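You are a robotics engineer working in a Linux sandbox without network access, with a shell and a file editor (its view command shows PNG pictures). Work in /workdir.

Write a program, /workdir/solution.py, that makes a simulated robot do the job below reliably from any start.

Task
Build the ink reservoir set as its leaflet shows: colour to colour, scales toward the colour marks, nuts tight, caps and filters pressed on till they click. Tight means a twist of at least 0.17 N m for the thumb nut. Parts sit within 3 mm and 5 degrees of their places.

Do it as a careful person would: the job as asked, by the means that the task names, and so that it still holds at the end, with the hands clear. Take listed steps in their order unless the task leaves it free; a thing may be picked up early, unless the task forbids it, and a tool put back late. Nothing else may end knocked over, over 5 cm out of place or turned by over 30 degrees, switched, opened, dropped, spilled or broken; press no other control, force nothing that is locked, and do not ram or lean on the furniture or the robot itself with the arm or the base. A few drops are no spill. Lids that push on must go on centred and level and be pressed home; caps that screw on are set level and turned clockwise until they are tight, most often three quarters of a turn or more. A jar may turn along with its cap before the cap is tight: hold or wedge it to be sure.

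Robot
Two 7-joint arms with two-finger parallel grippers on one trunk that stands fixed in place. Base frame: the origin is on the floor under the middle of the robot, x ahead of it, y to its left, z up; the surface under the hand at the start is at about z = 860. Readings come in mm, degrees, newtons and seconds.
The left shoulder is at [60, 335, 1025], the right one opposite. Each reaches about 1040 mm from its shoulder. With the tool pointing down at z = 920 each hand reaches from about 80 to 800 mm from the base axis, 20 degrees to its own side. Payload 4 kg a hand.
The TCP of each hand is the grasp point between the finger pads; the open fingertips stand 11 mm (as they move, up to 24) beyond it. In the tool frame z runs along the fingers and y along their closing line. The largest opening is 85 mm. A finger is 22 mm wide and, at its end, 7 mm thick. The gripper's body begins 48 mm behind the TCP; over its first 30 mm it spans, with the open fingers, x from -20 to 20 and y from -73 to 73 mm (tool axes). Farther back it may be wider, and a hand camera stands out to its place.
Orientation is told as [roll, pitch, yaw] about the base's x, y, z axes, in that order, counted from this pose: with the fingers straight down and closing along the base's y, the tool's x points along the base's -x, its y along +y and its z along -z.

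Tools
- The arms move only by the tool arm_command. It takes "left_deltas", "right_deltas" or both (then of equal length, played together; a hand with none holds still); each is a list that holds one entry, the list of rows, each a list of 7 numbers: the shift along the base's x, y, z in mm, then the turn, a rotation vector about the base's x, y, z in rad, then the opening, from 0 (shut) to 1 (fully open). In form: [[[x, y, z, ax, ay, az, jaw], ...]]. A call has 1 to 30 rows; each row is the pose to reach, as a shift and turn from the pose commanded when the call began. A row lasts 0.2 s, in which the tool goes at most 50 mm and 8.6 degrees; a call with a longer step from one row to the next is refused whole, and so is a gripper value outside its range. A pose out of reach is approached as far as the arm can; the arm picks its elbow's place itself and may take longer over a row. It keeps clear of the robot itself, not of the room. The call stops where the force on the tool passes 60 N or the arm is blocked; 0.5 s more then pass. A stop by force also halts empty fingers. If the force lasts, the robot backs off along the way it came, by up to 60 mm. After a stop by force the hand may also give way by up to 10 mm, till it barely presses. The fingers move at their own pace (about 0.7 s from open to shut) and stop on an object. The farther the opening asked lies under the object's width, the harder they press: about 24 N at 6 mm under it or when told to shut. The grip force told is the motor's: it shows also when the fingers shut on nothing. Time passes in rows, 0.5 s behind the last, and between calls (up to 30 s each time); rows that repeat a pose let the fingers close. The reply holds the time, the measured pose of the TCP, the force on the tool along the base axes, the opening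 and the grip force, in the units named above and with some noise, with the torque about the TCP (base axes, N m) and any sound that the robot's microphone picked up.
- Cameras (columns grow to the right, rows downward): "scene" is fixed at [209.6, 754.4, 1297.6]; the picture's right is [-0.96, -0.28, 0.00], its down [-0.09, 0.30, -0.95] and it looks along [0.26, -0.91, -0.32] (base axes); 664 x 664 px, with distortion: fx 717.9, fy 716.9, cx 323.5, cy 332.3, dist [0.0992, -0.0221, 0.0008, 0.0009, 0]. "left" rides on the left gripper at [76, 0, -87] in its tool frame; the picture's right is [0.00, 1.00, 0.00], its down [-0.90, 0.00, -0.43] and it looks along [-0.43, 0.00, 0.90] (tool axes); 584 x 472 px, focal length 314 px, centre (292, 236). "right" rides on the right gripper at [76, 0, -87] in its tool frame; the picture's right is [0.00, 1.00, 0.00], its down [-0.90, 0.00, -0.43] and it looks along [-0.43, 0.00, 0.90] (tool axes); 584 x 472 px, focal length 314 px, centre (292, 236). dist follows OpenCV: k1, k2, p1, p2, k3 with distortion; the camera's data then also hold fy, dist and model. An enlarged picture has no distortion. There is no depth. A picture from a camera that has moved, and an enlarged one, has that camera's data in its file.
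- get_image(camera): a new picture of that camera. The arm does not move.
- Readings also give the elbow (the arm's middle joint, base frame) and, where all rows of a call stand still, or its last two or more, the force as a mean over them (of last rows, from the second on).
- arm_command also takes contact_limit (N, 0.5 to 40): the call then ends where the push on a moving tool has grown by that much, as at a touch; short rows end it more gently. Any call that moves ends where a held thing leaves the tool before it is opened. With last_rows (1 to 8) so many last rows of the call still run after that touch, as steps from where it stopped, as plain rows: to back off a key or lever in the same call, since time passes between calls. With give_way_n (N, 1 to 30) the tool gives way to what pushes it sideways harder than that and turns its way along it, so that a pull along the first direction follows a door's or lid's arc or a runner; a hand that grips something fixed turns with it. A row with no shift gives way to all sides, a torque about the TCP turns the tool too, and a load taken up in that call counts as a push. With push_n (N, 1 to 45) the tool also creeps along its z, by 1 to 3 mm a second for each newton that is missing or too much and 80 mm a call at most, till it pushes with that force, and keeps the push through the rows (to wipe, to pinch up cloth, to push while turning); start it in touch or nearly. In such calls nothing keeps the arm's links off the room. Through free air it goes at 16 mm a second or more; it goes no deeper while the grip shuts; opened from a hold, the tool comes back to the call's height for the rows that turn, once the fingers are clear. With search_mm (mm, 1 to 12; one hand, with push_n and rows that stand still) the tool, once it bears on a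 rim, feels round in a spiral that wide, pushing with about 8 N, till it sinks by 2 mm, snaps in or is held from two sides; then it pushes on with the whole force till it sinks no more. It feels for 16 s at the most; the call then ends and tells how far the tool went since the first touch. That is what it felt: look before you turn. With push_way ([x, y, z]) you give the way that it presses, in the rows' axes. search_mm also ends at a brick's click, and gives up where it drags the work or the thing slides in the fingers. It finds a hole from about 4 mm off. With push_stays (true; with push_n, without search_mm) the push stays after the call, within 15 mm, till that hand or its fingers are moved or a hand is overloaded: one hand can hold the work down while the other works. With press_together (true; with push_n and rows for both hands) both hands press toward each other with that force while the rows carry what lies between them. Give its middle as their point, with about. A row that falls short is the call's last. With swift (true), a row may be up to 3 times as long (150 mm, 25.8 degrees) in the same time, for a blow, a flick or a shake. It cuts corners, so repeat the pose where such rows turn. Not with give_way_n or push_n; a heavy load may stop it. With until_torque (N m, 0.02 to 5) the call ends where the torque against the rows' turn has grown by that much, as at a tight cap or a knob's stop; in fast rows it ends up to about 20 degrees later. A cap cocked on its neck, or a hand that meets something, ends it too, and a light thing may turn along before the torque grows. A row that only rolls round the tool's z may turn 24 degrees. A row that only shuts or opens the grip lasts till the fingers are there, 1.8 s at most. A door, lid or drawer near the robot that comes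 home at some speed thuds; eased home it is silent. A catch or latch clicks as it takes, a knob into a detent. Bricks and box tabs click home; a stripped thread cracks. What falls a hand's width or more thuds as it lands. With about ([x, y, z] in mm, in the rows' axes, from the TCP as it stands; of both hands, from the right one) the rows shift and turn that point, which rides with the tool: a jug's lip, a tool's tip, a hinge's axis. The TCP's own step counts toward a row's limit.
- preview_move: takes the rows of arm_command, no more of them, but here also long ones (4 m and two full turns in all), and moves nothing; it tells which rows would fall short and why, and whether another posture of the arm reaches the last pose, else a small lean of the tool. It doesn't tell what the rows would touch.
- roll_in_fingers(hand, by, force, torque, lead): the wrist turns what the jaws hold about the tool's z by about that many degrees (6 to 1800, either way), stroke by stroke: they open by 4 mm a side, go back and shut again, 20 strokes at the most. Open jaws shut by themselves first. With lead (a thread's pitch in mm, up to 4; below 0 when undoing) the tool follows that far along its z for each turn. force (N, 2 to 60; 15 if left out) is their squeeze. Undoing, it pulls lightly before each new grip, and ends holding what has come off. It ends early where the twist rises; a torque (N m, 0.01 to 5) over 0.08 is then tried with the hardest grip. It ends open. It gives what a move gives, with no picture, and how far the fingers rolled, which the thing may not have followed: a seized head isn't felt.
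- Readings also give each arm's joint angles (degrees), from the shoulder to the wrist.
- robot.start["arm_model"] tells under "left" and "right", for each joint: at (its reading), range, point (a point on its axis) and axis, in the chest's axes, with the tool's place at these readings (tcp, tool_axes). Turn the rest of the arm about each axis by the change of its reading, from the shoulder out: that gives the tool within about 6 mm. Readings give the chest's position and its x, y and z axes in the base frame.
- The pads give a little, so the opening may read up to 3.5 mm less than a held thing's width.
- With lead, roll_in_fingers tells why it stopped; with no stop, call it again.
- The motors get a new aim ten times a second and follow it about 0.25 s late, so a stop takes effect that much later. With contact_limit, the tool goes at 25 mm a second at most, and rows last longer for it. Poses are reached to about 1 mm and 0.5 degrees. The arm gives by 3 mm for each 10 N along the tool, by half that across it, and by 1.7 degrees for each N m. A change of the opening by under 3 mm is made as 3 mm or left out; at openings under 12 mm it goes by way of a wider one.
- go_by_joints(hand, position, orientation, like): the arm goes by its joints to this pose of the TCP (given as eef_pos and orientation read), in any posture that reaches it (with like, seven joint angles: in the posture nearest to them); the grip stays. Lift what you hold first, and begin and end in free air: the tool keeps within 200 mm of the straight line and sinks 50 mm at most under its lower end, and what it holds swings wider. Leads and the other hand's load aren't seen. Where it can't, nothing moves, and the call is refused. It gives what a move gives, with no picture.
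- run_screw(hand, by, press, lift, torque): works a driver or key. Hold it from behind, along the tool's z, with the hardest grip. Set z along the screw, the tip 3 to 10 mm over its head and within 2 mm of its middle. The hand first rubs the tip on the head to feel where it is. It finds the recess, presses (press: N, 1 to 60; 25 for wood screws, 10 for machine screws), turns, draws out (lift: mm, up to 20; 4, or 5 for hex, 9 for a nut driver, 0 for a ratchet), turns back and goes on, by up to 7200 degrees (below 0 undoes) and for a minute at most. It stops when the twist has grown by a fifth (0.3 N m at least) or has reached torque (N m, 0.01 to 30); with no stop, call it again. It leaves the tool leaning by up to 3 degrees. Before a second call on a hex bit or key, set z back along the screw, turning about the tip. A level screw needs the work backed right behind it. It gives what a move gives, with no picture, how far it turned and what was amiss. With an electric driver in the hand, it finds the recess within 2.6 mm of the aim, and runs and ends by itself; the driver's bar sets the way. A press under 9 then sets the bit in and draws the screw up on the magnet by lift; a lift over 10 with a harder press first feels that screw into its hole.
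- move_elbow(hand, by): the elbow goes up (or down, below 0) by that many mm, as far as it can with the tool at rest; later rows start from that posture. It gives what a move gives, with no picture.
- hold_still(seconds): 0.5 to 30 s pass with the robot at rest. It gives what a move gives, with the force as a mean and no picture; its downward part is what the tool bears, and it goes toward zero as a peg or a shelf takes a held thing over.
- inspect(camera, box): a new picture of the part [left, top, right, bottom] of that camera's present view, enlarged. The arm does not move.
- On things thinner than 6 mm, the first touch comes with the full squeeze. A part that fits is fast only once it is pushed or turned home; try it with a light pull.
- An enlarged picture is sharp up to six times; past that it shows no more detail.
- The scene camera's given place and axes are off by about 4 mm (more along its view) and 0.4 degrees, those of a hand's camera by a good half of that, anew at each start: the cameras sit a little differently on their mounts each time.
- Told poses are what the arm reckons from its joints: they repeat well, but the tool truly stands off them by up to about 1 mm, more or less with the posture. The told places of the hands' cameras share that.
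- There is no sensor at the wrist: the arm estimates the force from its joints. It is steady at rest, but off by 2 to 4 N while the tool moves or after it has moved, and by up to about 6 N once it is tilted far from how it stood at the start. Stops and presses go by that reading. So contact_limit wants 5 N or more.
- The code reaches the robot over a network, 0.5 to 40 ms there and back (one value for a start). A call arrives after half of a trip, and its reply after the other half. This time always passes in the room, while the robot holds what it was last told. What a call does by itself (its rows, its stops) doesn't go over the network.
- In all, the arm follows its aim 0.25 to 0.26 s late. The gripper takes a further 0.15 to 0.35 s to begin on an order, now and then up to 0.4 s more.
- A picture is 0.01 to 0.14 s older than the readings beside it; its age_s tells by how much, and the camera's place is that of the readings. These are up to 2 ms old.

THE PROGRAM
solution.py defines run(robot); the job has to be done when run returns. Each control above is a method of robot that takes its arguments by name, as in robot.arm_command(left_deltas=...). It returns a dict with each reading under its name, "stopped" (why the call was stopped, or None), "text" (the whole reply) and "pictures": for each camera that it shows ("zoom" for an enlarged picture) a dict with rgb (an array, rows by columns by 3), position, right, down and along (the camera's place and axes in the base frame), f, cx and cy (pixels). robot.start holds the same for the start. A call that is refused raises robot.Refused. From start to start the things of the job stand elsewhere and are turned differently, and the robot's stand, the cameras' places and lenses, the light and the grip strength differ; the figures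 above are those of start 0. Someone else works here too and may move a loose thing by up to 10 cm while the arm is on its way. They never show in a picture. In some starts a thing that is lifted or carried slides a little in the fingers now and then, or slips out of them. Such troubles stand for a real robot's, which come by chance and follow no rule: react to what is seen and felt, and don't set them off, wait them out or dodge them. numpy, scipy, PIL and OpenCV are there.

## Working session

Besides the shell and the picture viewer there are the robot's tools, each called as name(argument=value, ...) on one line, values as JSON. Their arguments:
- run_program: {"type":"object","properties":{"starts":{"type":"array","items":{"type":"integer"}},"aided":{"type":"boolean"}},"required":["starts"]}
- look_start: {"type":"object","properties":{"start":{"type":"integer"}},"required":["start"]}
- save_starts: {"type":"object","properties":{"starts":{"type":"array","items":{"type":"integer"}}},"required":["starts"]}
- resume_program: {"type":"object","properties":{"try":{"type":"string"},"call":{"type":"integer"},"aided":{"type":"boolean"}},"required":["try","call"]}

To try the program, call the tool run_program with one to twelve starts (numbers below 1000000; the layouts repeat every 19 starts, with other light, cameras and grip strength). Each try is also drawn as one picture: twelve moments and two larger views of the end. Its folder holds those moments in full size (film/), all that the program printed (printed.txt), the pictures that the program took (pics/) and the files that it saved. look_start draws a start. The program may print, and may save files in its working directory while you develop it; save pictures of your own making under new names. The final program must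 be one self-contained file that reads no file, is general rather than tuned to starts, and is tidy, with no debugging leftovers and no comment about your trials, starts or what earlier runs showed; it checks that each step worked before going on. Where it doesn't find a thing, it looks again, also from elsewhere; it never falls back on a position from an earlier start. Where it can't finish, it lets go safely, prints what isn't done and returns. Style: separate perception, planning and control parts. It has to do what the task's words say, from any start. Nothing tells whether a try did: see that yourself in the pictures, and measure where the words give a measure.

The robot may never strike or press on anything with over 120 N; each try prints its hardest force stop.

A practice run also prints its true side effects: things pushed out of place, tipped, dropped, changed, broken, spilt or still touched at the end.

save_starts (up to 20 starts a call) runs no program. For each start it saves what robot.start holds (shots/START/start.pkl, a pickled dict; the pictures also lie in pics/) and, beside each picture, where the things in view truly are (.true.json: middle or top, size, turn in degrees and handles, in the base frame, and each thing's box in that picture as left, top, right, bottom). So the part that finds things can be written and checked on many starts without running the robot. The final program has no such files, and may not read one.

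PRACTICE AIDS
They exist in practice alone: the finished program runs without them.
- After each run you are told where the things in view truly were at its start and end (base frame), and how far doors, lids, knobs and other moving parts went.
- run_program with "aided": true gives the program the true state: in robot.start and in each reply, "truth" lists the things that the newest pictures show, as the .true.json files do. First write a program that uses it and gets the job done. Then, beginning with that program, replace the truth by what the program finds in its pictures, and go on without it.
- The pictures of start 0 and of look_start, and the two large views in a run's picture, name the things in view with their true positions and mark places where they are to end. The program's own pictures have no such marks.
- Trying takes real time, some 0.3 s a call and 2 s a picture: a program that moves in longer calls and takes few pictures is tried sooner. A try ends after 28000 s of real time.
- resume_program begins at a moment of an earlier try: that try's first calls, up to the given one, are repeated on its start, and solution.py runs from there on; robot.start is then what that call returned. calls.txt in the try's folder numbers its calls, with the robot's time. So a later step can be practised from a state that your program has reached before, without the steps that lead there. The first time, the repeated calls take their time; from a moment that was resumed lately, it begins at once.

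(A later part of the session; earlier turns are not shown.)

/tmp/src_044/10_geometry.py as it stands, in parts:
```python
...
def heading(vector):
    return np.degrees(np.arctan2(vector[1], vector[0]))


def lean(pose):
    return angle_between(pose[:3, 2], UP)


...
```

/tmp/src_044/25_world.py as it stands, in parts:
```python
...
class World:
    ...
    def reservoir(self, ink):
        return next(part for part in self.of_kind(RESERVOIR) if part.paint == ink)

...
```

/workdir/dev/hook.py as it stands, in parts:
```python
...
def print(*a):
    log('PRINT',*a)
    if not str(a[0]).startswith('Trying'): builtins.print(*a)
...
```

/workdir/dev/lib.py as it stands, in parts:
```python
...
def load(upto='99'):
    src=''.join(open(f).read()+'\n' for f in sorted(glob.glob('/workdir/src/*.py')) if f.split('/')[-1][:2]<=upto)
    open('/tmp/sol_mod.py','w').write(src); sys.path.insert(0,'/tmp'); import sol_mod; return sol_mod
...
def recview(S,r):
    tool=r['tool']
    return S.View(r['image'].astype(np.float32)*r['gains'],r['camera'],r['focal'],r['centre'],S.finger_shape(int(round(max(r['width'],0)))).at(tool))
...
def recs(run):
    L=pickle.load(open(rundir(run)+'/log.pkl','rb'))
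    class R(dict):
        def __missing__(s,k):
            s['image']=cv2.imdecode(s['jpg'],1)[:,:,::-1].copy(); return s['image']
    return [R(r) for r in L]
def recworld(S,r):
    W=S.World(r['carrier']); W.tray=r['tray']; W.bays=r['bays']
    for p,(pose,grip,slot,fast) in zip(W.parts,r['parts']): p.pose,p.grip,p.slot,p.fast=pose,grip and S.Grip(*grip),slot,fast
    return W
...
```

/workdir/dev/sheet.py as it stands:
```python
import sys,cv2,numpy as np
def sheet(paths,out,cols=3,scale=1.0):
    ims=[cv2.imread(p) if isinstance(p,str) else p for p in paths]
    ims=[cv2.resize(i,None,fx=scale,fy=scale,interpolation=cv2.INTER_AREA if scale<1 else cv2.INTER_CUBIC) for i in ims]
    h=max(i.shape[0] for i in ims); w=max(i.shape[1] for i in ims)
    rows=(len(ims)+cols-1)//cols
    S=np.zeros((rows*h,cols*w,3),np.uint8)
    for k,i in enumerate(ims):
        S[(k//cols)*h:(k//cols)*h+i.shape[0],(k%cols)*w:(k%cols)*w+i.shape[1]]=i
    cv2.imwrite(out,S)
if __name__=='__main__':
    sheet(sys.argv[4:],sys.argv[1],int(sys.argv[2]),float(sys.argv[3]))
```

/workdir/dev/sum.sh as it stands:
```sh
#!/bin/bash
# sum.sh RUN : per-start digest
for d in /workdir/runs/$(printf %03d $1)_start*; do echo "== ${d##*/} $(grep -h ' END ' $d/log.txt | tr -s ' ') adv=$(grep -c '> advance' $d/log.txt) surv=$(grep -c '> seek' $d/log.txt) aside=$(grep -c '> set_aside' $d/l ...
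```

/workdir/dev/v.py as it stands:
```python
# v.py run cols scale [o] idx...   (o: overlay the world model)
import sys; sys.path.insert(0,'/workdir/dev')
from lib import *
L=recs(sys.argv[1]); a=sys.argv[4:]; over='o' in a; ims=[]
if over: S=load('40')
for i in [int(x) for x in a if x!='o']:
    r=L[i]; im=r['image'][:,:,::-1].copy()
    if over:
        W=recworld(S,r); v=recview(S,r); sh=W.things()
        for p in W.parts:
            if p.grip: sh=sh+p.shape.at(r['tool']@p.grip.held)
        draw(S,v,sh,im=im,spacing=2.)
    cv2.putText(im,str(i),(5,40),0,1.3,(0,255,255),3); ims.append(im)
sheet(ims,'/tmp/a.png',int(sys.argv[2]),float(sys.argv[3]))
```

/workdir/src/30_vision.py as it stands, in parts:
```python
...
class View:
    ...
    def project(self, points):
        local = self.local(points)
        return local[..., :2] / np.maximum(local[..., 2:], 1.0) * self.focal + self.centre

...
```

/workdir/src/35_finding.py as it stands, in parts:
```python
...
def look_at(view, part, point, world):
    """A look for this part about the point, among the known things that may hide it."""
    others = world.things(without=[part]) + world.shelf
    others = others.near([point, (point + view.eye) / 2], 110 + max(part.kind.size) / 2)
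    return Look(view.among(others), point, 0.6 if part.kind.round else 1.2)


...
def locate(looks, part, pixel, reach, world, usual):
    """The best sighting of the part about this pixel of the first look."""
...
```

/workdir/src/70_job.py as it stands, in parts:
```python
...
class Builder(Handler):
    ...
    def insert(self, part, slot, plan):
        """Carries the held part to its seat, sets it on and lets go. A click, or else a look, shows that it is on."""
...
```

run_program(starts=[76,77,79,80,81,85,88,89,90,92,93,94])

```text
start 76: the program ran to its end; ended at 1471 s after 932 calls; force stops 0; side effects: none; picture: runs/044_start76/film.png
truly, at the start (base frame, mm): port seal middle [402.0, 18.0, 865.0], turned -92.0 degrees; black reservoir middle [633.0, 133.0, 910.0], turned 165.0 degrees; port seal middle [411.0, -75.0, 868.0], turned -106.0 degrees; blue reservoir middle [459.0, 139.0, 910.0], turned 26.0 degrees; port seal middle [532.0, -47.0, 871.0], turned -104.0 degrees; pink reservoir middle [616.0, 215.0, 910.0], turned -88.0 degrees; port seal middle [505.0, -266.0, 871.0], turned -104.0 degrees; yellow reservoir middle [536.0, 199.0, 910.0], turned 31.0 degrees; strap bar middle [461.0, -50.0, 878.0], turned -90.0 degrees; thumb nut middle [689.0, -313.0, 867.0], turned -104.0 degrees; thumb nut middle [688.0, -263.0, 867.0], turned -62.0 degrees; black filler cap middle [637.0, -291.0, 873.0], turned 162.0 degrees; blue filler cap middle [508.0, -181.0, 873.0], turned -35.0 degrees; pink filler cap middle [572.0, -299.0, 873.0], turned 170.0 degrees; yellow filler cap middle [442.0, -320.0, 873.0], turned -103.0 degrees; black vent filter middle [411.0, -182.0, 870.0], turned -23.0 degrees
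truly, at the end (base frame, mm): port seal middle [604.0, 25.0, 876.0], turned 0.0 degrees; black reservoir middle [605.0, 25.0, 915.0], turned -90.0 degrees; blue reservoir middle [605.0, -25.0, 915.0], turned -90.0 degrees; pink reservoir middle [605.0, -75.0, 915.0], turned -90.0 degrees; yellow reservoir middle [604.0, -125.0, 915.0], turned -90.0 degrees; strap bar middle [608.0, -51.0, 947.0], turned -90.0 degrees; thumb nut middle [608.0, 66.0, 958.0], turned -128.0 degrees; thumb nut middle [608.0, -166.0, 958.0], turned 140.0 degrees; black filler cap middle [588.0, 25.0, 950.0], turned 161.0 degrees; blue filler cap middle [588.0, -25.0, 950.0], turned -21.0 degrees; pink filler cap middle [588.0, -75.0, 950.0], turned 170.0 degrees; yellow filler cap middle [588.0, -125.0, 950.0], turned 76.0 degrees; black vent filter middle [625.0, 25.0, 962.0], turned -39.0 degrees; blue vent filter middle [625.0, -24.0, 962.0], turned -63.0 degrees; pink vent filter middle [625.0, -75.0, 962.0], turned -95.0 degrees; yellow vent filter middle [624.0, -125.0, 962.0], turned -50.0 degrees

start 77: the program ran to its end; ended at 1791 s after 1107 calls; force stops 0; side effects: none; picture: runs/044_start77/film.png
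truly, at the start (base frame, mm): port seal middle [561.0, 124.0, 871.0], turned 76.0 degrees; black reservoir middle [616.0, 135.0, 910.0], turned -96.0 degrees; port seal middle [501.0, 92.0, 871.0], turned 162.0 degrees; blue reservoir middle [463.0, 156.0, 910.0], turned -15.0 degrees; port seal middle [408.0, -126.0, 865.0], turned 13.0 degrees; pink reservoir middle [616.0, 215.0, 910.0], turned -88.0 degrees; port seal middle [620.0, -237.0, 871.0], turned 29.0 degrees; yellow reservoir middle [535.0, 224.0, 910.0], turned 83.0 degrees; strap bar middle [461.0, -50.0, 878.0], turned -90.0 degrees; thumb nut middle [585.0, -296.0, 873.0], turned 31.0 degrees; thumb nut middle [689.0, -176.0, 867.0], turned -7.0 degrees; black filler cap middle [494.0, -274.0, 873.0], turned 129.0 degrees; blue filler cap middle [522.0, -187.0, 873.0], turned 139.0 degrees; pink filler cap middle [690.0, -103.0, 867.0], turned -67.0 degrees; yellow filler cap middle [635.0, -334.0, 873.0], turned -73.0 degrees; black vent filter middle [432.0, -290.0, 876.0], turned 16.0 degrees
truly, at the end (base frame, mm): black reservoir middle [605.0, 26.0, 915.0], turned -90.0 degrees; blue reservoir middle [605.0, -25.0, 915.0], turned -90.0 degrees; pink reservoir middle [605.0, -74.0, 915.0], turned -90.0 degrees; yellow reservoir middle [605.0, -125.0, 915.0], turned -90.0 degrees; strap bar middle [608.0, -51.0, 947.0], turned -90.0 degrees; thumb nut middle [608.0, 66.0, 958.0], turned 51.0 degrees; thumb nut middle [608.0, -166.0, 958.0], turned -61.0 degrees; black filler cap middle [589.0, 26.0, 950.0], turned 129.0 degrees; blue filler cap middle [589.0, -24.0, 950.0], turned 153.0 degrees; pink filler cap middle [588.0, -74.0, 950.0], turned -66.0 degrees; yellow filler cap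 middle [589.0, -125.0, 950.0], turned 2.0 degrees; black vent filter middle [625.0, 26.0, 962.0], turned -45.0 degrees; blue vent filter middle [625.0, -25.0, 962.0], turned 62.0 degrees; pink vent filter middle [625.0, -74.0, 962.0], turned -12.0 degrees; yellow vent filter middle [625.0, -125.0, 962.0], turned -101.0 degrees; teal t-shirt middle [558.0, 380.0, 882.0], its own corners (two of the hem, then the upper outer ends) [[507.0, 357.0, 863.0], [562.0, 386.0, 862.0], [590.0, 318.0, 861.0], [514.0, 495.0, 861.0]], the middle of its top edge [603.0, 415.0, 862.0], 22% lying open

start 79: the program ran to its end; ended at 1662 s after 1047 calls; force stops 0; side effects: none; picture: runs/044_start79/film.png
truly, at the start (base frame, mm): port seal middle [691.0, 212.0, 865.0], turned -170.0 degrees; black reservoir middle [626.0, 131.0, 910.0], turned -75.0 degrees; port seal middle [506.0, 146.0, 871.0], turned -29.0 degrees; blue reservoir middle [516.0, 90.0, 910.0], turned 99.0 degrees; port seal middle [439.0, 202.0, 871.0], turned 7.0 degrees; pink reservoir middle [616.0, 215.0, 910.0], turned -88.0 degrees; port seal middle [559.0, 212.0, 871.0], turned 17.0 degrees; yellow reservoir middle [506.0, 215.0, 910.0], turned -84.0 degrees; strap bar middle [461.0, -50.0, 878.0], turned -90.0 degrees; thumb nut middle [533.0, -172.0, 873.0], turned -76.0 degrees; thumb nut middle [401.0, -238.0, 867.0], turned -109.0 degrees; black filler cap middle [703.0, -22.0, 867.0], turned 94.0 degrees; blue filler cap middle [654.0, -218.0, 873.0], turned -62.0 degrees; pink filler cap middle [450.0, -215.0, 873.0], turned 87.0 degrees; yellow filler cap middle [600.0, -290.0, 873.0], turned 57.0 degrees; black vent filter middle [495.0, -11.0, 876.0],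 turned 27.0 degrees
truly, at the end (base frame, mm): black reservoir middle [605.0, 26.0, 915.0], turned -90.0 degrees; blue reservoir middle [605.0, -25.0, 915.0], turned -90.0 degrees; pink reservoir middle [605.0, -75.0, 915.0], turned -90.0 degrees; yellow reservoir middle [605.0, -124.0, 915.0], turned -90.0 degrees; strap bar middle [608.0, -51.0, 947.0], turned -90.0 degrees; thumb nut middle [608.0, -166.0, 958.0], turned 125.0 degrees; thumb nut middle [609.0, 66.0, 958.0], turned -131.0 degrees; black filler cap middle [589.0, 26.0, 950.0], turned -131.0 degrees; blue filler cap middle [589.0, -25.0, 950.0], turned -47.0 degrees; pink filler cap middle [588.0, -74.0, 950.0], turned 87.0 degrees; yellow filler cap middle [588.0, -124.0, 950.0], turned 58.0 degrees; black vent filter middle [625.0, 26.0, 962.0], turned 27.0 degrees; blue vent filter middle [625.0, -25.0, 962.0], turned 12.0 degrees; pink vent filter middle [625.0, -75.0, 962.0], turned -66.0 degrees; yellow vent filter middle [625.0, -124.0, 962.0], turned 165.0 degrees; teal t-shirt middle [558.0, 380.0, 882.0], its own corners (two of the hem, then the upper outer ends) [[507.0, 357.0, 863.0], [562.0, 386.0, 862.0], [590.0, 318.0, 861.0], [514.0, 495.0, 861.0]], the middle of its top edge [603.0, 415.0, 862.0], 22% lying open
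Still holding the pink vent filter: the pink vent filter has shifted in the fingers.

start 80: the program ran to its end; ended at 1415 s after 910 calls; force stops 0; side effects: none; picture: runs/044_start80/film.png
truly, at the start (base frame, mm): port seal middle [688.0, 230.0, 865.0], turned 102.0 degrees; black reservoir middle [591.0, 140.0, 910.0], turned 18.0 degrees; port seal middle [441.0, -320.0, 871.0], turned 11.0 degrees; blue reservoir middle [466.0, 138.0, 910.0], turned -144.0 degrees; port seal middle [689.0, -136.0, 865.0], turned -17.0 degrees; pink reservoir middle [616.0, 215.0, 910.0], turned -88.0 degrees; port seal middle [402.0, -95.0, 865.0], turned -129.0 degrees; yellow reservoir middle [506.0, 215.0, 910.0], turned -84.0 degrees; strap bar middle [461.0, -50.0, 878.0], turned -90.0 degrees; thumb nut middle [528.0, -71.0, 873.0], turned 49.0 degrees; thumb nut middle [606.0, -347.0, 873.0], turned -111.0 degrees; black filler cap middle [548.0, -273.0, 873.0], turned 76.0 degrees; blue filler cap middle [639.0, -207.0, 873.0], turned 47.0 degrees; pink filler cap middle [699.0, -177.0, 867.0], turned -112.0 degrees; yellow filler cap middle [527.0, -187.0, 873.0], turned 83.0 degrees; black vent filter middle [497.0, -264.0, 876.0], turned 77.0 degrees
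truly, at the end (base frame, mm): port seal middle [605.0, 25.0, 876.0], turned -165.0 degrees; black reservoir middle [605.0, 25.0, 915.0], turned -90.0 degrees; blue reservoir middle [605.0, -25.0, 915.0], turned -90.0 degrees; pink reservoir middle [605.0, -75.0, 915.0], turned -90.0 degrees; yellow reservoir middle [605.0, -126.0, 915.0], turned -90.0 degrees; strap bar middle [609.0, -49.0, 947.0], turned -90.0 degrees; thumb nut middle [609.0, -166.0, 958.0], turned -112.0 degrees; thumb nut middle [609.0, 66.0, 958.0], turned -46.0 degrees; black filler cap middle [589.0, 25.0, 950.0], turned 76.0 degrees; blue filler cap middle [589.0, -25.0, 950.0], turned 137.0 degrees; pink filler cap middle [588.0, -75.0, 950.0], turned 99.0 degrees; yellow filler cap middle [589.0, -125.0, 950.0], turned 83.0 degrees; black vent filter middle [625.0, 25.0, 962.0], turned 77.0 degrees; blue vent filter middle [625.0, -24.0, 962.0], turned -32.0 degrees; pink vent filter middle [625.0, -76.0, 962.0], turned -94.0 degrees; yellow vent filter middle [625.0, -126.0, 962.0], turned -174.0 degrees

start 81: the program ran to its end; ended at 1375 s after 899 calls; force stops 0; side effects: none; picture: runs/044_start81/film.png
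truly, at the start (base frame, mm): port seal middle [405.0, 203.0, 865.0], turned -101.0 degrees; black reservoir middle [616.0, 135.0, 910.0], turned -96.0 degrees; port seal middle [522.0, -145.0, 871.0], turned 18.0 degrees; blue reservoir middle [517.0, 76.0, 910.0], turned -172.0 degrees; port seal middle [599.0, -247.0, 871.0], turned -33.0 degrees; pink reservoir middle [616.0, 215.0, 910.0], turned -88.0 degrees; port seal middle [452.0, 120.0, 871.0], turned 11.0 degrees; yellow reservoir middle [525.0, 192.0, 910.0], turned -43.0 degrees; strap bar middle [461.0, -50.0, 878.0], turned -90.0 degrees; thumb nut middle [658.0, -336.0, 873.0], turned -4.0 degrees; thumb nut middle [551.0, -238.0, 873.0], turned -23.0 degrees; black filler cap middle [537.0, -321.0, 873.0], turned 31.0 degrees; blue filler cap middle [498.0, -24.0, 873.0], turned 98.0 degrees; pink filler cap middle [436.0, -332.0, 873.0], turned -104.0 degrees; yellow filler cap middle [596.0, -303.0, 873.0], turned -173.0 degrees; black vent filter middle [478.0, -297.0, 876.0], turned 130.0 degrees
truly, at the end (base frame, mm): port seal middle [604.0, 25.0, 876.0], turned 164.0 degrees; black reservoir middle [605.0, 26.0, 915.0], turned -90.0 degrees; blue reservoir middle [605.0, -24.0, 915.0], turned -90.0 degrees; pink reservoir middle [604.0, -74.0, 915.0], turned -90.0 degrees; yellow reservoir middle [605.0, -124.0, 915.0], turned -90.0 degrees; strap bar middle [608.0, -50.0, 947.0], turned -90.0 degrees; thumb nut middle [608.0, 66.0, 958.0], turned 5.0 degrees; thumb nut middle [608.0, -166.0, 958.0], turned -60.0 degrees; black filler cap middle [588.0, 26.0, 950.0], turned 31.0 degrees; blue filler cap middle [588.0, -24.0, 950.0], turned 98.0 degrees; pink filler cap middle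 [588.0, -74.0, 950.0], turned 77.0 degrees; yellow filler cap middle [588.0, -124.0, 950.0], turned 156.0 degrees; black vent filter middle [625.0, 26.0, 962.0], turned 129.0 degrees; blue vent filter middle [625.0, -24.0, 962.0], turned -66.0 degrees; pink vent filter middle [624.0, -74.0, 962.0], turned 64.0 degrees; yellow vent filter middle [625.0, -124.0, 962.0], turned -105.0 degrees

start 85: the program ran to its end; ended at 1635 s after 1014 calls; force stops 0; side effects: none; picture: runs/044_start85/film.png
truly, at the start (base frame, mm): port seal middle [555.0, -297.0, 871.0], turned 7.0 degrees; black reservoir middle [616.0, 135.0, 910.0], turned -96.0 degrees; port seal middle [689.0, 114.0, 865.0], turned -105.0 degrees; blue reservoir middle [499.0, 117.0, 910.0], turned 92.0 degrees; port seal middle [682.0, 228.0, 865.0], turned 16.0 degrees; pink reservoir middle [588.0, 218.0, 910.0], turned 125.0 degrees; port seal middle [408.0, -153.0, 865.0], turned -73.0 degrees; yellow reservoir middle [506.0, 215.0, 910.0], turned -84.0 degrees; strap bar middle [461.0, -50.0, 878.0], turned -90.0 degrees; thumb nut middle [685.0, -182.0, 867.0], turned 102.0 degrees; thumb nut middle [466.0, -342.0, 873.0], turned 154.0 degrees; black filler cap middle [454.0, -241.0, 873.0], turned 8.0 degrees; blue filler cap middle [402.0, -335.0, 867.0], turned 138.0 degrees; pink filler cap middle [689.0, 2.0, 867.0], turned 27.0 degrees; yellow filler cap middle [690.0, -285.0, 867.0], turned 33.0 degrees; black vent filter middle [498.0, -92.0, 876.0], turned 91.0 degrees
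truly, at the end (base frame, mm): black reservoir middle [604.0, 25.0, 915.0], turned -90.0 degrees; blue reservoir middle [604.0, -25.0, 915.0], turned -90.0 degrees; pink reservoir middle [604.0, -75.0, 915.0], turned -90.0 degrees; yellow reservoir middle [605.0, -124.0, 915.0], turned -90.0 degrees; strap bar middle [607.0, -50.0, 947.0], turned -90.0 degrees; thumb nut middle [608.0, -166.0, 958.0], turned 36.0 degrees; thumb nut middle [608.0, 66.0, 958.0], turned -152.0 degrees; black filler cap middle [587.0, 25.0, 950.0], turned 8.0 degrees; blue filler cap middle [588.0, -25.0, 950.0], turned 138.0 degrees; pink filler cap middle [588.0, -75.0, 950.0], turned -150.0 degrees; yellow filler cap middle [589.0, -124.0, 950.0], turned -133.0 degrees; black vent filter middle [624.0, 25.0, 962.0], turned 106.0 degrees; blue vent filter middle [624.0, -25.0, 962.0], turned 14.0 degrees; pink vent filter middle [624.0, -75.0, 962.0], turned -3.0 degrees; yellow vent filter middle [625.0, -124.0, 962.0], turned -41.0 degrees; teal t-shirt middle [558.0, 380.0, 882.0], its own corners (two of the hem, then the upper outer ends) [[507.0, 357.0, 863.0], [562.0, 386.0, 862.0], [590.0, 318.0, 861.0], [514.0, 495.0, 861.0]], the middle of its top edge [603.0, 415.0, 862.0], 22% lying open

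start 88: the program ran to its end; ended at 1644 s after 984 calls; force stops 0; side effects: none; picture: runs/044_start88/film.png
truly, at the start (base frame, mm): port seal middle [741.0, 14.0, 865.0], turned -133.0 degrees; black reservoir middle [626.0, 26.0, 910.0], turned 153.0 degrees; port seal middle [494.0, 146.0, 871.0], turned 123.0 degrees; blue reservoir middle [526.0, 28.0, 910.0], turned 44.0 degrees; port seal middle [731.0, -447.0, 868.0], turned -36.0 degrees; pink reservoir middle [666.0, 115.0, 910.0], turned -88.0 degrees; port seal middle [452.0, -350.0, 865.0], turned 77.0 degrees; yellow reservoir middle [556.0, 115.0, 910.0], turned -84.0 degrees; strap bar middle [511.0, -150.0, 878.0], turned -90.0 degrees; thumb nut middle [740.0, -82.0, 867.0], turned 1.0 degrees; thumb nut middle [451.0, -123.0, 867.0], turned -109.0 degrees; black filler cap middle [592.0, -422.0, 873.0], turned -92.0 degrees; blue filler cap middle [572.0, -286.0, 873.0], turned 89.0 degrees; pink filler cap middle [704.0, -315.0, 873.0], turned -95.0 degrees; yellow filler cap middle [534.0, -350.0, 873.0], turned -13.0 degrees; black vent filter middle [573.0, -253.0, 876.0], turned -97.0 degrees
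truly, at the end (base frame, mm): black reservoir middle [654.0, -74.0, 915.0], turned -90.0 degrees; blue reservoir middle [655.0, -125.0, 915.0], turned -90.0 degrees; pink reservoir middle [655.0, -174.0, 915.0], turned -90.0 degrees; yellow reservoir middle [655.0, -224.0, 915.0], turned -90.0 degrees; strap bar middle [658.0, -149.0, 947.0], turned -90.0 degrees; thumb nut middle [658.0, -266.0, 958.0], turned 107.0 degrees; thumb nut middle [659.0, -34.0, 958.0], turned -169.0 degrees; black filler cap middle [638.0, -74.0, 950.0], turned -93.0 degrees; blue filler cap middle [638.0, -125.0, 950.0], turned 43.0 degrees; pink filler cap middle [638.0, -174.0, 950.0], turned -80.0 degrees; yellow filler cap middle [638.0, -224.0, 950.0], turned -14.0 degrees; black vent filter middle [674.0, -74.0, 962.0], turned -143.0 degrees; blue vent filter middle [675.0, -126.0, 962.0], turned -144.0 degrees; pink vent filter middle [675.0, -175.0, 962.0], turned 86.0 degrees; yellow vent filter middle [675.0, -224.0, 962.0], turned -118.0 degrees; teal t-shirt middle [608.0, 280.0, 882.0], its own corners (two of the hem, then the upper outer ends) [[557.0, 257.0, 863.0], [612.0, 286.0, 862.0], [640.0, 218.0, 861.0], [564.0, 395.0, 861.0]], the middle of its top edge [653.0, 315.0, 862.0], 22% lying open

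start 89: the program ran to its end; ended at 1731 s after 1092 calls; force stops 0; side effects: none; picture: runs/044_start89/film.png
truly, at the start (base frame, mm): port seal middle [732.0, 189.0, 865.0], turned 117.0 degrees; black reservoir middle [666.0, 85.0, 910.0], turned -96.0 degrees; port seal middle [549.0, 25.0, 871.0], turned 119.0 degrees; blue reservoir middle [556.0, 85.0, 910.0], turned -92.0 degrees; port seal middle [514.0, -304.0, 871.0], turned -75.0 degrees; pink reservoir middle [666.0, 165.0, 910.0], turned -88.0 degrees; port seal middle [487.0, -362.0, 871.0], turned -104.0 degrees; yellow reservoir middle [517.0, 161.0, 910.0], turned -61.0 degrees; strap bar middle [511.0, -100.0, 878.0], turned -90.0 degrees; thumb nut middle [631.0, -371.0, 873.0], turned -30.0 degrees; thumb nut middle [554.0, -382.0, 873.0], turned -36.0 degrees; black filler cap middle [700.0, -301.0, 873.0], turned 178.0 degrees; blue filler cap middle [569.0, -33.0, 873.0], turned 2.0 degrees; pink filler cap middle [735.0, -232.0, 867.0], turned -123.0 degrees; yellow filler cap middle [701.0, -394.0, 873.0], turned 20.0 degrees; black vent filter middle [465.0, -272.0, 870.0], turned -134.0 degrees
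truly, at the end (base frame, mm): black reservoir middle [655.0, -26.0, 915.0], turned -90.0 degrees; blue reservoir middle [655.0, -76.0, 915.0], turned -91.0 degrees; pink reservoir middle [655.0, -126.0, 915.0], turned -90.0 degrees; yellow reservoir middle [654.0, -175.0, 915.0], turned -91.0 degrees; strap bar middle [658.0, -101.0, 947.0], turned -90.0 degrees; thumb nut middle [658.0, -216.0, 958.0], turned -114.0 degrees; thumb nut middle [658.0, 16.0, 958.0], turned -117.0 degrees; black filler cap middle [638.0, -26.0, 950.0], turned -70.0 degrees; blue filler cap middle [638.0, -75.0, 950.0], turned 2.0 degrees; pink filler cap middle [638.0, -126.0, 950.0], turned 63.0 degrees; yellow filler cap middle [638.0, -175.0, 950.0], turned 62.0 degrees; black vent filter middle [675.0, -26.0, 962.0], turned -165.0 degrees; blue vent filter middle [675.0, -76.0, 962.0], turned 42.0 degrees; pink vent filter middle [675.0, -126.0, 962.0], turned -20.0 degrees; yellow vent filter middle [674.0, -175.0, 962.0], turned -18.0 degrees; teal t-shirt middle [608.0, 330.0, 882.0], its own corners (two of the hem, then the upper outer ends) [[557.0, 307.0, 863.0], [612.0, 336.0, 862.0], [640.0, 268.0, 861.0], [564.0, 445.0, 861.0]], the middle of its top edge [653.0, 365.0, 862.0], 22% lying open

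start 90: the program ran to its end; ended at 591 s after 350 calls; force stops 0; side effects: none; picture: runs/044_start90/film.png
truly, at the start (base frame, mm): port seal middle [411.0, 79.0, 865.0], turned -6.0 degrees; black reservoir middle [616.0, 135.0, 910.0], turned -96.0 degrees; port seal middle [402.0, -147.0, 865.0], turned 134.0 degrees; blue reservoir middle [545.0, 131.0, 910.0], turned 21.0 degrees; port seal middle [541.0, -261.0, 871.0], turned 37.0 degrees; pink reservoir middle [643.0, 214.0, 910.0], turned -177.0 degrees; port seal middle [592.0, -291.0, 871.0], turned 35.0 degrees; yellow reservoir middle [480.0, 218.0, 910.0], turned -56.0 degrees; strap bar middle [461.0, -50.0, 878.0], turned -90.0 degrees; thumb nut middle [653.0, -221.0, 873.0], turned 67.0 degrees; thumb nut middle [402.0, -31.0, 867.0], turned -11.0 degrees; black filler cap middle [440.0, -241.0, 873.0], turned 168.0 degrees; blue filler cap middle [497.0, -174.0, 873.0], turned -28.0 degrees; pink filler cap middle [480.0, -215.0, 873.0], turned -107.0 degrees; yellow filler cap middle [689.0, -156.0, 867.0], turned 42.0 degrees; black vent filter middle [660.0, -284.0, 876.0], turned -81.0 degrees
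truly, at the end (base frame, mm): black reservoir middle [616.0, 135.0, 910.0], turned -96.0 degrees; port seal middle [604.0, 26.0, 876.0], turned -127.0 degrees; blue reservoir middle [604.0, -25.0, 915.0], turned -90.0 degrees; pink reservoir middle [603.0, -75.0, 915.0], turned -90.0 degrees; yellow reservoir middle [603.0, -124.0, 915.0], turned -91.0 degrees; strap bar middle [461.0, -50.0, 878.0], turned -90.0 degrees; thumb nut middle [402.0, -31.0, 867.0], turned -11.0 degrees; black filler cap middle [440.0, -241.0, 873.0], turned 168.0 degrees; blue filler cap middle [497.0, -174.0, 873.0], turned -28.0 degrees; pink filler cap middle [480.0, -215.0, 873.0], turned -107.0 degrees; yellow filler cap middle [353.0, 40.0, 867.0], turned 58.0 degrees; blue vent filter middle [656.0, -345.0, 876.0], turned 101.0 degrees; pink vent filter middle [680.0, -55.0, 870.0], turned -128.0 degrees; yellow vent filter middle [441.0, -335.0, 876.0], turned -8.0 degrees; reservoir holder middle [604.0, -50.0, 915.0], turned -90.0 degrees; brown job board middle [546.0, -50.0, 867.0], turned -90.0 degrees
CRASH 6, in transfers
    for style_cost, *style in grip_styles(part):
                              ~~~~~~~~~~~^^^^^^
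  File "solution.py", line 1349, in grip_styles
    return sorted((tilts[tilt] + shifts[shift] + 12 * (1 - cover / kind.covers[0]) ** 1.5, tilt, shift, cover)
                  for tilt, shift, cover in product(tilts, (0,) if kind is RESERVOIR else shifts, kind.covers))
  File "solution.py", line 1349, in <genexpr>
    return sorted((tilts[tilt] + shifts[shift] + 12 * (1 - cover / kind.covers[0]) ** 1.5, tilt, shift, cover)
                                 ~~~~~~^^^^^^^
KeyError: 0

start 92: the program ran to its end; ended at 1725 s after 1091 calls; force stops 0; side effects: none; picture: runs/044_start92/film.png
truly, at the start (base frame, mm): port seal middle [719.0, -296.0, 871.0], turned 22.0 degrees; black reservoir middle [716.0, 85.0, 910.0], turned -96.0 degrees; port seal middle [618.0, -75.0, 871.0], turned -90.0 degrees; blue reservoir middle [630.0, 78.0, 910.0], turned 98.0 degrees; port seal middle [597.0, -181.0, 871.0], turned 6.0 degrees; pink reservoir middle [716.0, 165.0, 910.0], turned -88.0 degrees; port seal middle [637.0, -189.0, 871.0], turned 158.0 degrees; yellow reservoir middle [613.0, 139.0, 910.0], turned -98.0 degrees; strap bar middle [561.0, -100.0, 878.0], turned -90.0 degrees; thumb nut middle [717.0, -365.0, 873.0], turned 178.0 degrees; thumb nut middle [506.0, -121.0, 867.0], turned 140.0 degrees; black filler cap middle [580.0, -376.0, 873.0], turned -10.0 degrees; blue filler cap middle [620.0, -335.0, 873.0], turned 155.0 degrees; pink filler cap middle [629.0, -143.0, 873.0], turned 147.0 degrees; yellow filler cap middle [665.0, -380.0, 873.0], turned -64.0 degrees; black vent filter middle [782.0, -324.0, 870.0], turned 149.0 degrees
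truly, at the end (base frame, mm): black reservoir middle [704.0, -24.0, 915.0], turned -90.0 degrees; blue reservoir middle [705.0, -74.0, 915.0], turned -90.0 degrees; pink reservoir middle [705.0, -124.0, 915.0], turned -90.0 degrees; yellow reservoir middle [705.0, -175.0, 915.0], turned -90.0 degrees; strap bar middle [709.0, -100.0, 947.0], turned -90.0 degrees; thumb nut middle [709.0, -216.0, 958.0], turned 145.0 degrees; thumb nut middle [708.0, 16.0, 958.0], turned 78.0 degrees; black filler cap middle [688.0, -24.0, 950.0], turned 5.0 degrees; blue filler cap middle [689.0, -74.0, 950.0], turned 155.0 degrees; pink filler cap middle [689.0, -124.0, 950.0], turned 146.0 degrees; yellow filler cap middle [689.0, -175.0, 950.0], turned -4.0 degrees; black vent filter middle [724.0, -24.0, 962.0], turned 180.0 degrees; blue vent filter middle [725.0, -74.0, 962.0], turned 148.0 degrees; pink vent filter middle [725.0, -124.0, 962.0], turned -26.0 degrees; yellow vent filter middle [725.0, -175.0, 962.0], turned 21.0 degrees; teal t-shirt middle [658.0, 330.0, 882.0], its own corners (two of the hem, then the upper outer ends) [[607.0, 307.0, 863.0], [662.0, 336.0, 862.0], [690.0, 268.0, 861.0], [614.0, 445.0, 861.0]], the middle of its top edge [703.0, 365.0, 862.0], 22% lying open

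start 93: the program ran to its end; ended at 1748 s after 1043 calls; force stops 0; side effects: none; picture: runs/044_start93/film.png
truly, at the start (base frame, mm): port seal middle [438.0, 141.0, 871.0], turned 179.0 degrees; black reservoir middle [616.0, 135.0, 910.0], turned -96.0 degrees; port seal middle [409.0, 84.0, 865.0], turned -39.0 degrees; blue reservoir middle [506.0, 135.0, 910.0], turned -92.0 degrees; port seal middle [521.0, 52.0, 871.0], turned 7.0 degrees; pink reservoir middle [635.0, 221.0, 910.0], turned -96.0 degrees; port seal middle [436.0, -252.0, 871.0], turned -107.0 degrees; yellow reservoir middle [506.0, 215.0, 910.0], turned -84.0 degrees; strap bar middle [461.0, -50.0, 878.0], turned -90.0 degrees; thumb nut middle [689.0, -333.0, 867.0], turned -19.0 degrees; thumb nut middle [452.0, -342.0, 873.0], turned -150.0 degrees; black filler cap middle [378.0, -20.0, 867.0], turned 94.0 degrees; blue filler cap middle [687.0, -281.0, 867.0], turned 47.0 degrees; pink filler cap middle [688.0, -96.0, 867.0], turned -111.0 degrees; yellow filler cap middle [653.0, -221.0, 873.0], turned -154.0 degrees; black vent filter middle [499.0, -164.0, 876.0], turned -112.0 degrees
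truly, at the end (base frame, mm): black reservoir middle [605.0, 26.0, 915.0], turned -90.0 degrees; blue reservoir middle [605.0, -24.0, 915.0], turned -90.0 degrees; pink reservoir middle [604.0, -76.0, 915.0], turned -90.0 degrees; yellow reservoir middle [605.0, -125.0, 915.0], turned -90.0 degrees; strap bar middle [608.0, -51.0, 947.0], turned -90.0 degrees; thumb nut middle [608.0, 66.0, 958.0], turned -43.0 degrees; thumb nut middle [608.0, -166.0, 958.0], turned 139.0 degrees; black filler cap middle [589.0, 26.0, 950.0], turned -33.0 degrees; blue filler cap middle [588.0, -24.0, 950.0], turned -133.0 degrees; pink filler cap middle [588.0, -76.0, 950.0], turned -111.0 degrees; yellow filler cap middle [588.0, -125.0, 950.0], turned -140.0 degrees; black vent filter middle [625.0, 26.0, 962.0], turned -112.0 degrees; blue vent filter middle [625.0, -24.0, 962.0], turned 140.0 degrees; pink vent filter middle [624.0, -76.0, 962.0], turned 42.0 degrees; yellow vent filter middle [625.0, -125.0, 962.0], turned 151.0 degrees; teal t-shirt middle [558.0, 380.0, 882.0], its own corners (two of the hem, then the upper outer ends) [[507.0, 357.0, 863.0], [562.0, 386.0, 862.0], [590.0, 318.0, 861.0], [514.0, 495.0, 861.0]], the middle of its top edge [603.0, 415.0, 862.0], 22% lying open

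start 94: the program ran to its end; ended at 1517 s after 924 calls; force stops 0; side effects: none; picture: runs/044_start94/film.png
truly, at the start (base frame, mm): port seal middle [691.0, 171.0, 865.0], turned 26.0 degrees; black reservoir middle [616.0, 135.0, 910.0], turned -96.0 degrees; port seal middle [445.0, 229.0, 871.0], turned -11.0 degrees; blue reservoir middle [511.0, 82.0, 910.0], turned 6.0 degrees; port seal middle [435.0, 147.0, 871.0], turned -74.0 degrees; pink reservoir middle [592.0, 205.0, 910.0], turned 69.0 degrees; port seal middle [534.0, -62.0, 871.0], turned 42.0 degrees; yellow reservoir middle [506.0, 215.0, 910.0], turned -84.0 degrees; strap bar middle [461.0, -50.0, 878.0], turned -90.0 degrees; thumb nut middle [638.0, -299.0, 873.0], turned 49.0 degrees; thumb nut middle [571.0, -219.0, 873.0], turned -152.0 degrees; black filler cap middle [405.0, -374.0, 867.0], turned -176.0 degrees; blue filler cap middle [404.0, -175.0, 867.0], turned -67.0 degrees; pink filler cap middle [616.0, -247.0, 873.0], turned 17.0 degrees; yellow filler cap middle [543.0, -338.0, 873.0], turned 151.0 degrees; black vent filter middle [467.0, -331.0, 876.0], turned -54.0 degrees
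truly, at the end (base frame, mm): black reservoir middle [605.0, 25.0, 915.0], turned -90.0 degrees; blue reservoir middle [605.0, -25.0, 915.0], turned -90.0 degrees; pink reservoir middle [605.0, -76.0, 915.0], turned -90.0 degrees; yellow reservoir middle [605.0, -125.0, 915.0], turned -90.0 degrees; strap bar middle [607.0, -49.0, 947.0], turned -90.0 degrees; thumb nut middle [608.0, 66.0, 958.0], turned 25.0 degrees; thumb nut middle [608.0, -166.0, 958.0], turned 176.0 degrees; black filler cap middle [588.0, 25.0, 950.0], turned -71.0 degrees; blue filler cap middle [588.0, -25.0, 950.0], turned -68.0 degrees; pink filler cap middle [588.0, -76.0, 950.0], turned 44.0 degrees; yellow filler cap middle [588.0, -125.0, 950.0], turned -119.0 degrees; black vent filter middle [625.0, 25.0, 962.0], turned -38.0 degrees; blue vent filter middle [625.0, -25.0, 962.0], turned 130.0 degrees; pink vent filter middle [625.0, -76.0, 962.0], turned 10.0 degrees; yellow vent filter middle [625.0, -125.0, 962.0], turned 29.0 degrees; teal t-shirt middle [558.0, 380.0, 882.0], its own corners (two of the hem, then the upper outer ends) [[507.0, 357.0, 863.0], [562.0, 386.0, 862.0], [590.0, 318.0, 861.0], [514.0, 495.0, 861.0]], the middle of its top edge [603.0, 415.0, 862.0], 22% lying open
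```

```bash
cd /workdir; dev/sum.sh 44 | cut -c1-150; grep -n "black reservoir" runs/044_start90/log.txt | cut -c1-190; tail -32 runs/044_start90/log.txt | head -12 | cut -c1-170
```

```text
== 044_start76  932 1471 END real 2224 s adv=20 surv=1 aside=0 press=0
      1 PRINT Trying again: the port seal has shifted in the fingers.
== 044_start77 1107 1791 END real 2743 s adv=21 surv=0 aside=5 press=0
      2 STOP stopped in row 10 (right hand): it sank and bears again, or is held from two sides
      1 TXT heard: thud
      1 STOP stopped in row 13 (right hand): the held thing left the tool
      1 PRINT Trying again: the right arm was stopped in row 13 (right hand): the held thing left the tool; the comman
== 044_start79 1047 1662 END real 2441 s adv=21 surv=0 aside=2 press=0
      1 STOP stopped in row 10 (right hand): it sank and bears again, or is held from two sides
      1 PRINT Trying again: the pink vent filter has shifted in the fingers.
      1 PRINT Still holding the pink vent filter: the pink vent filter has shifted in the fingers.
== 044_start80  910 1415 END real 1991 s adv=19 surv=0 aside=0 press=0
      1 STOP stopped in row 5 (left hand): it sank and bears again, or is held from two sides
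== 044_start81  899 1375 END real 1987 s adv=20 surv=0 aside=0 press=0
      1 STOP stopped in row 5 (right hand): it sank and bears again, or is held from two sides
      1 STOP stopped in row 10 (right hand): it sank and bears again, or is held from two sides
== 044_start85 1014 1635 END real 2357 s adv=20 surv=1 aside=2 press=0
      1 STOP stopped in row 4 (right hand): the held thing left the tool
      1 PRINT Trying again: the right arm was stopped in row 4 (right hand): the held thing left the tool; the command
== 044_start88  984 1644 END real 2679 s adv=19 surv=1 aside=1 press=0
      3 STOP stopped in row 5 (right hand): it sank and bears again, or is held from two sides
      1 STOP stopped in row 8 (right hand): it sank and bears again, or is held from two sides
      1 STOP stopped in row 10 (right hand): it sank and bears again, or is held from two sides
== 044_start89 1092 1731 END real 2650 s adv=23 surv=1 aside=3 press=0
      1 PRINT Trying again: the fingers did not get the thumb nut right.
      1 PRINT Trying again: the black filler cap has shifted in the fingers.
== 044_start90  350 591 END real 1518 s adv=8 surv=0 aside=2 press=0
      1 STOP stopped in row 5 (right hand): it sank and bears again, or is held from two sides
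== 044_start92 1091 1724 END real 2595 s adv=20 surv=0 aside=2 press=0
      1 STOP stopped in row 5 (right hand): it sank and bears again, or is held from two sides
      1 STOP stopped in row 10 (right hand): it sank and bears again, or is held from two sides
== 044_start93 1043 1748 END real 2686 s adv=22 surv=0 aside=3 press=0
      1 STOP stopped in row 10 (right hand): it sank and bears again, or is held from two sides
== 044_start94  924 1517 END real 2487 s adv=20 surv=0 aside=0 press=0
      1 STOP stopped in row 5 (left hand): it sank and bears again, or is held from two sides
41:  91  123    identify [659.7, 137.9, 906.0] -> None black reservoir [639.9, 140.2, 869.9]^89.9  #54 (48.6s)
153: 350  591    > free black reservoir
154: 350  591      > set_aside black reservoir
    return self.free(part)
           ~~~~~~~~~^^^^^^
  File "solution.py", line 2511, in g
    try: r=f(*a,**k)
           ~^^^^^^^^
  File "solution.py", line 2158, in free
    if self.set_aside(other):
       ~~~~~~~~~~~~~~^^^^^^^
  File "solution.py", line 2511, in g
    try: r=f(*a,**k)
           ~^^^^^^^^
  File "solution.py", line 2144, in set_aside
```

```bash
cd /workdir; sed -n 30,50p runs/044_start90/log.txt | cut -c1-170; python3 dev/v.py 44.90 3 0.75 o 52 53 54 55 56 57
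```

```text
  73   98    identify [400.9, -144.3, 877.0] -> None  #41 (10.1s)
  74   98    identify [410.5, -96.0, 867.0] -> None  #42 (7.3s)
  75   98    identify [411.2, -74.5, 867.0] -> None  #43 (6.8s)
  76   98    identify [411.6, -126.0, 867.0] -> None  #44 (7.8s)
  77   98    identify [412.4, -173.4, 867.0] -> None  #45 (8.5s)
  81  112    check yellow filler cap -> True [689.1, -155.8, 860.1]^0.0 n2  #47 
  82  112    check pink vent filter -> True [679.8, -55.5, 860.1]^0.0 n2  #48 (6.1s)
  83  112    identify [682.5, -312.2, 867.0] -> None black vent filter [661.8, -288.0, 862.9]^0.7  #49 (5.6s)
  88  123    identify [474.1, 219.7, 906.0] -> None yellow reservoir [479.5, 218.1, 865.6]^0.0  #51 (12.2s)
  89  123    identify [550.0, 128.3, 906.0] -> None blue reservoir [544.6, 131.6, 865.6]^0.0  #52 (14.7s)
  90  123    identify [656.3, 224.7, 906.0] -> None pink reservoir [641.6, 213.8, 865.6]^0.0  #53 (17.0s)
  91  123    identify [659.7, 137.9, 906.0] -> None black reservoir [639.9, 140.2, 869.9]^89.9  #54 (48.6s)
  95  142    check blue reservoir -> True [544.9, 131.2, 865.6]^0.0 n2  #56 (15.9s)
  96  142    check pink reservoir -> True [642.4, 214.2, 865.6]^0.0 n2  #57 (22.3s)
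 101  158    check port seal -> True [410.5, 79.0, 860.1]^0.0 n2  #59 
 102  158    check port seal -> True [400.8, -147.0, 860.1]^0.0 n2  #60 
 103  158    check strap bar -> True [460.4, -49.7, 874.1]^0.0 n2  #61 (8.9s)
 104  158    identify [399.8, -30.8, 867.0] -> None thumb nut [401.0, -30.8, 860.1]^0.0  #62 
 104  158  > advance port seal
 104  158    plan port seal -> T8.3 left held[-6.0, 0.0, 27.5]^0.0 pick[405, 79, 888, 0, 0, 0] place[603, 19, 899, 90, 0, 0]  (94.9s)
 104  158    plan port seal -> T4.0 left held[-0.0, 0.0, 27.5]^0.0 pick[401, -147, 888, 0, 0, 0] place[603, 25, 899, 90, 0, 0]  (27.6s)
```

View /tmp/a.png

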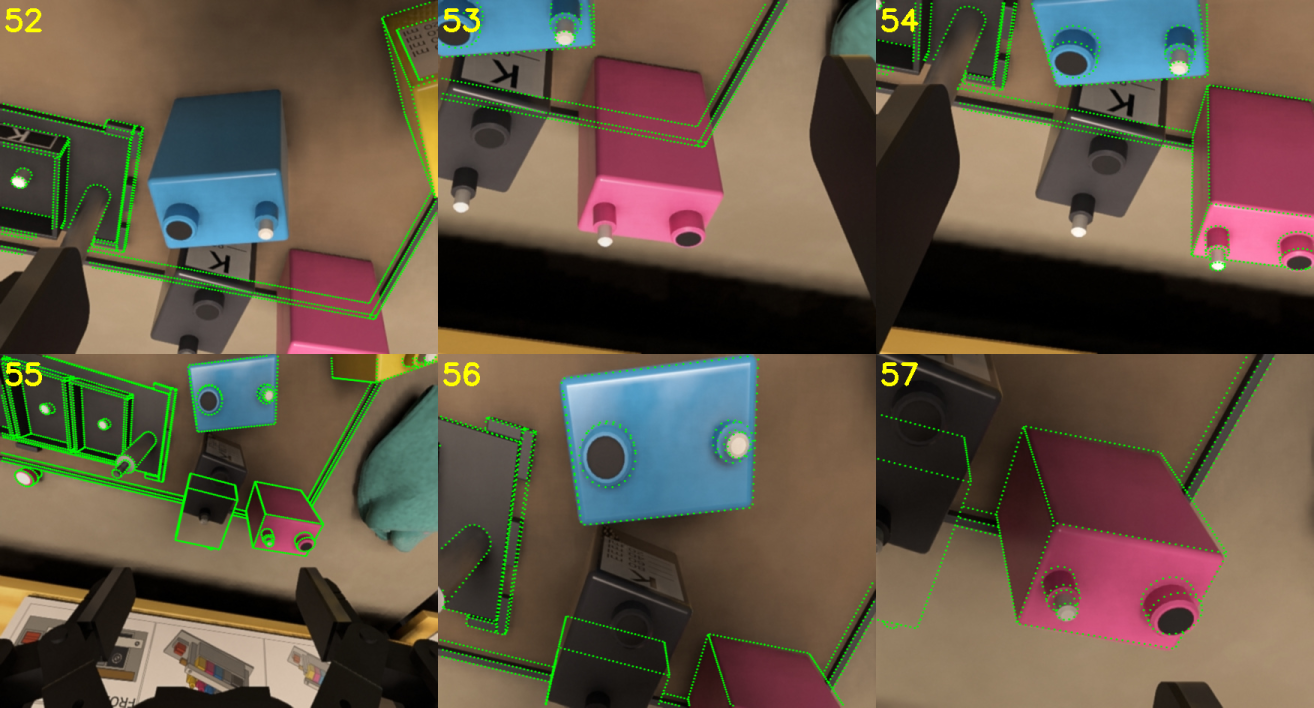

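```bash
cd /workdir; cat dev/t_right.py; cat > /tmp/t54.py <<'E'
import sys,time; sys.path.insert(0,'/workdir/dev')
from lib import *
S=load('40'); L=recs('44.90'); r=L[54]; W=recworld(S,r); v=recview(S,r); p=W.reservoir('black'); pt=r['args'][0]
look=S.look_at(v,p,pt,W)
for reach in (30,40,50):
    for usual in (True,False):
        t=time.time(); s=S.locate([look],p,v.project(pt),reach,W,usual); print(reach,usual,round(s.score,2),round(s.rank,2),s.pose[:3,3].round(1),round(S.lean(s.pose)),round(S.heading(s.pose[:3,0])),round(time.time()-t))
E
OMP_NUM_THREADS=1 python3 /tmp/t54.py; grep -h "identify.*reservoir" runs/04[034]*/log.txt | sed -E 's/.*identify \[([^]]*)\].*reservoir \[([^]]*)\].*/\1, \2/' | python3 -c "
import sys,numpy as np
a=np.array([[float(x) for x in l.split(',')] for l in sys.stdin]); d=np.linalg.norm(a[:,:2]-a[:,3:5],axis=1); print(len(d),np.sort(d).round()[::-1][:30], np.median(d))"
```

```text
import sys,time; sys.path.insert(0,'dev')
from lib import *
S=load('70'); rng=np.random.default_rng(int(sys.argv[1]))
for kind in [getattr(S,k) for k in sys.argv[2:]]:
  for pitch in (180,76 if kind is S.FILTER else 90):
    if kind is S.SEAL and pitch==180: continue
    for off in ((0,0),(100,-50)):
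        W=S.World(S.frame((604+off[0],-50+off[1],871))); W.bays=dict(zip(S.INKS,S.BAYS))
        for k,slots in S.STAGES:
            if k is kind: break
            for p,slot in zip(W.of_kind(k),slots): p.pose=W.seat(k,slot); p.slot=slot; p.fast=True
        B=mkbuilder(S,W); part=W.of_kind(kind)[0]
        turn=S.frame(yaw=rng.uniform(0,360),pitch=pitch); foot=np.concatenate(part.shape.at(turn).corners())[:,2].min()
        xy=[(-300,40),(-100,-200),(105,-200)][rng.integers(3)]
        part.pose=S.shifted(turn,S.moved(W.tray,(*xy,(-5 if xy[0]==-100 else -11)))-S.UP*foot); out=[]; t=time.time()
        for step in range(6):
            if S.lean(part.pose)<40: break
            B.attempts[part]+=1
            plan=B.plan(part,B.table_places(part))
            if plan is None: out.append('None'); continue
            pose=plan.place@plan.grip.held; gap=np.concatenate(part.shape.at(pose).corners())[:,2].min()-860
            part.pose=S.shifted(pose,-S.UP*gap)
            out.append('c%.1f held%s t%d/%d gap%.1f ^%d'%(plan.cost,plan.grip.held[:3,3].round().tolist(),S.coordinates(plan.grip.side,plan.pick)[4],S.coordinates(plan.grip.side,plan.place)[4],gap,S.lean(part.pose)))
        print(kind.name,pitch,off,xy,' | '.join(out),'%.0fs'%(time.time()-t),flush=True)
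30 True 0.36 3.45 [650.1 132.  867.5] 1 179 2
30 False 0.72 6.63 [639.7 140.2 869.9] 90 89 5
40 True 0.59 6.79 [613.9 135.6 865.6] 0 -4 2
40 False 0.72 6.63 [639.7 140.2 869.9] 90 89 5
50 True 0.59 6.79 [613.9 135.6 865.6] 0 -4 3
50 False 0.72 6.63 [639.7 140.2 869.9] 90 89 6
132 [45. 42. 42. 42. 42. 42. 42. 42. 42. 41. 41. 41. 41. 40. 40. 40. 39. 39.
 38. 38. 38. 37. 36. 35. 34. 33. 31. 29. 28. 27.] 11.042712914892027
```

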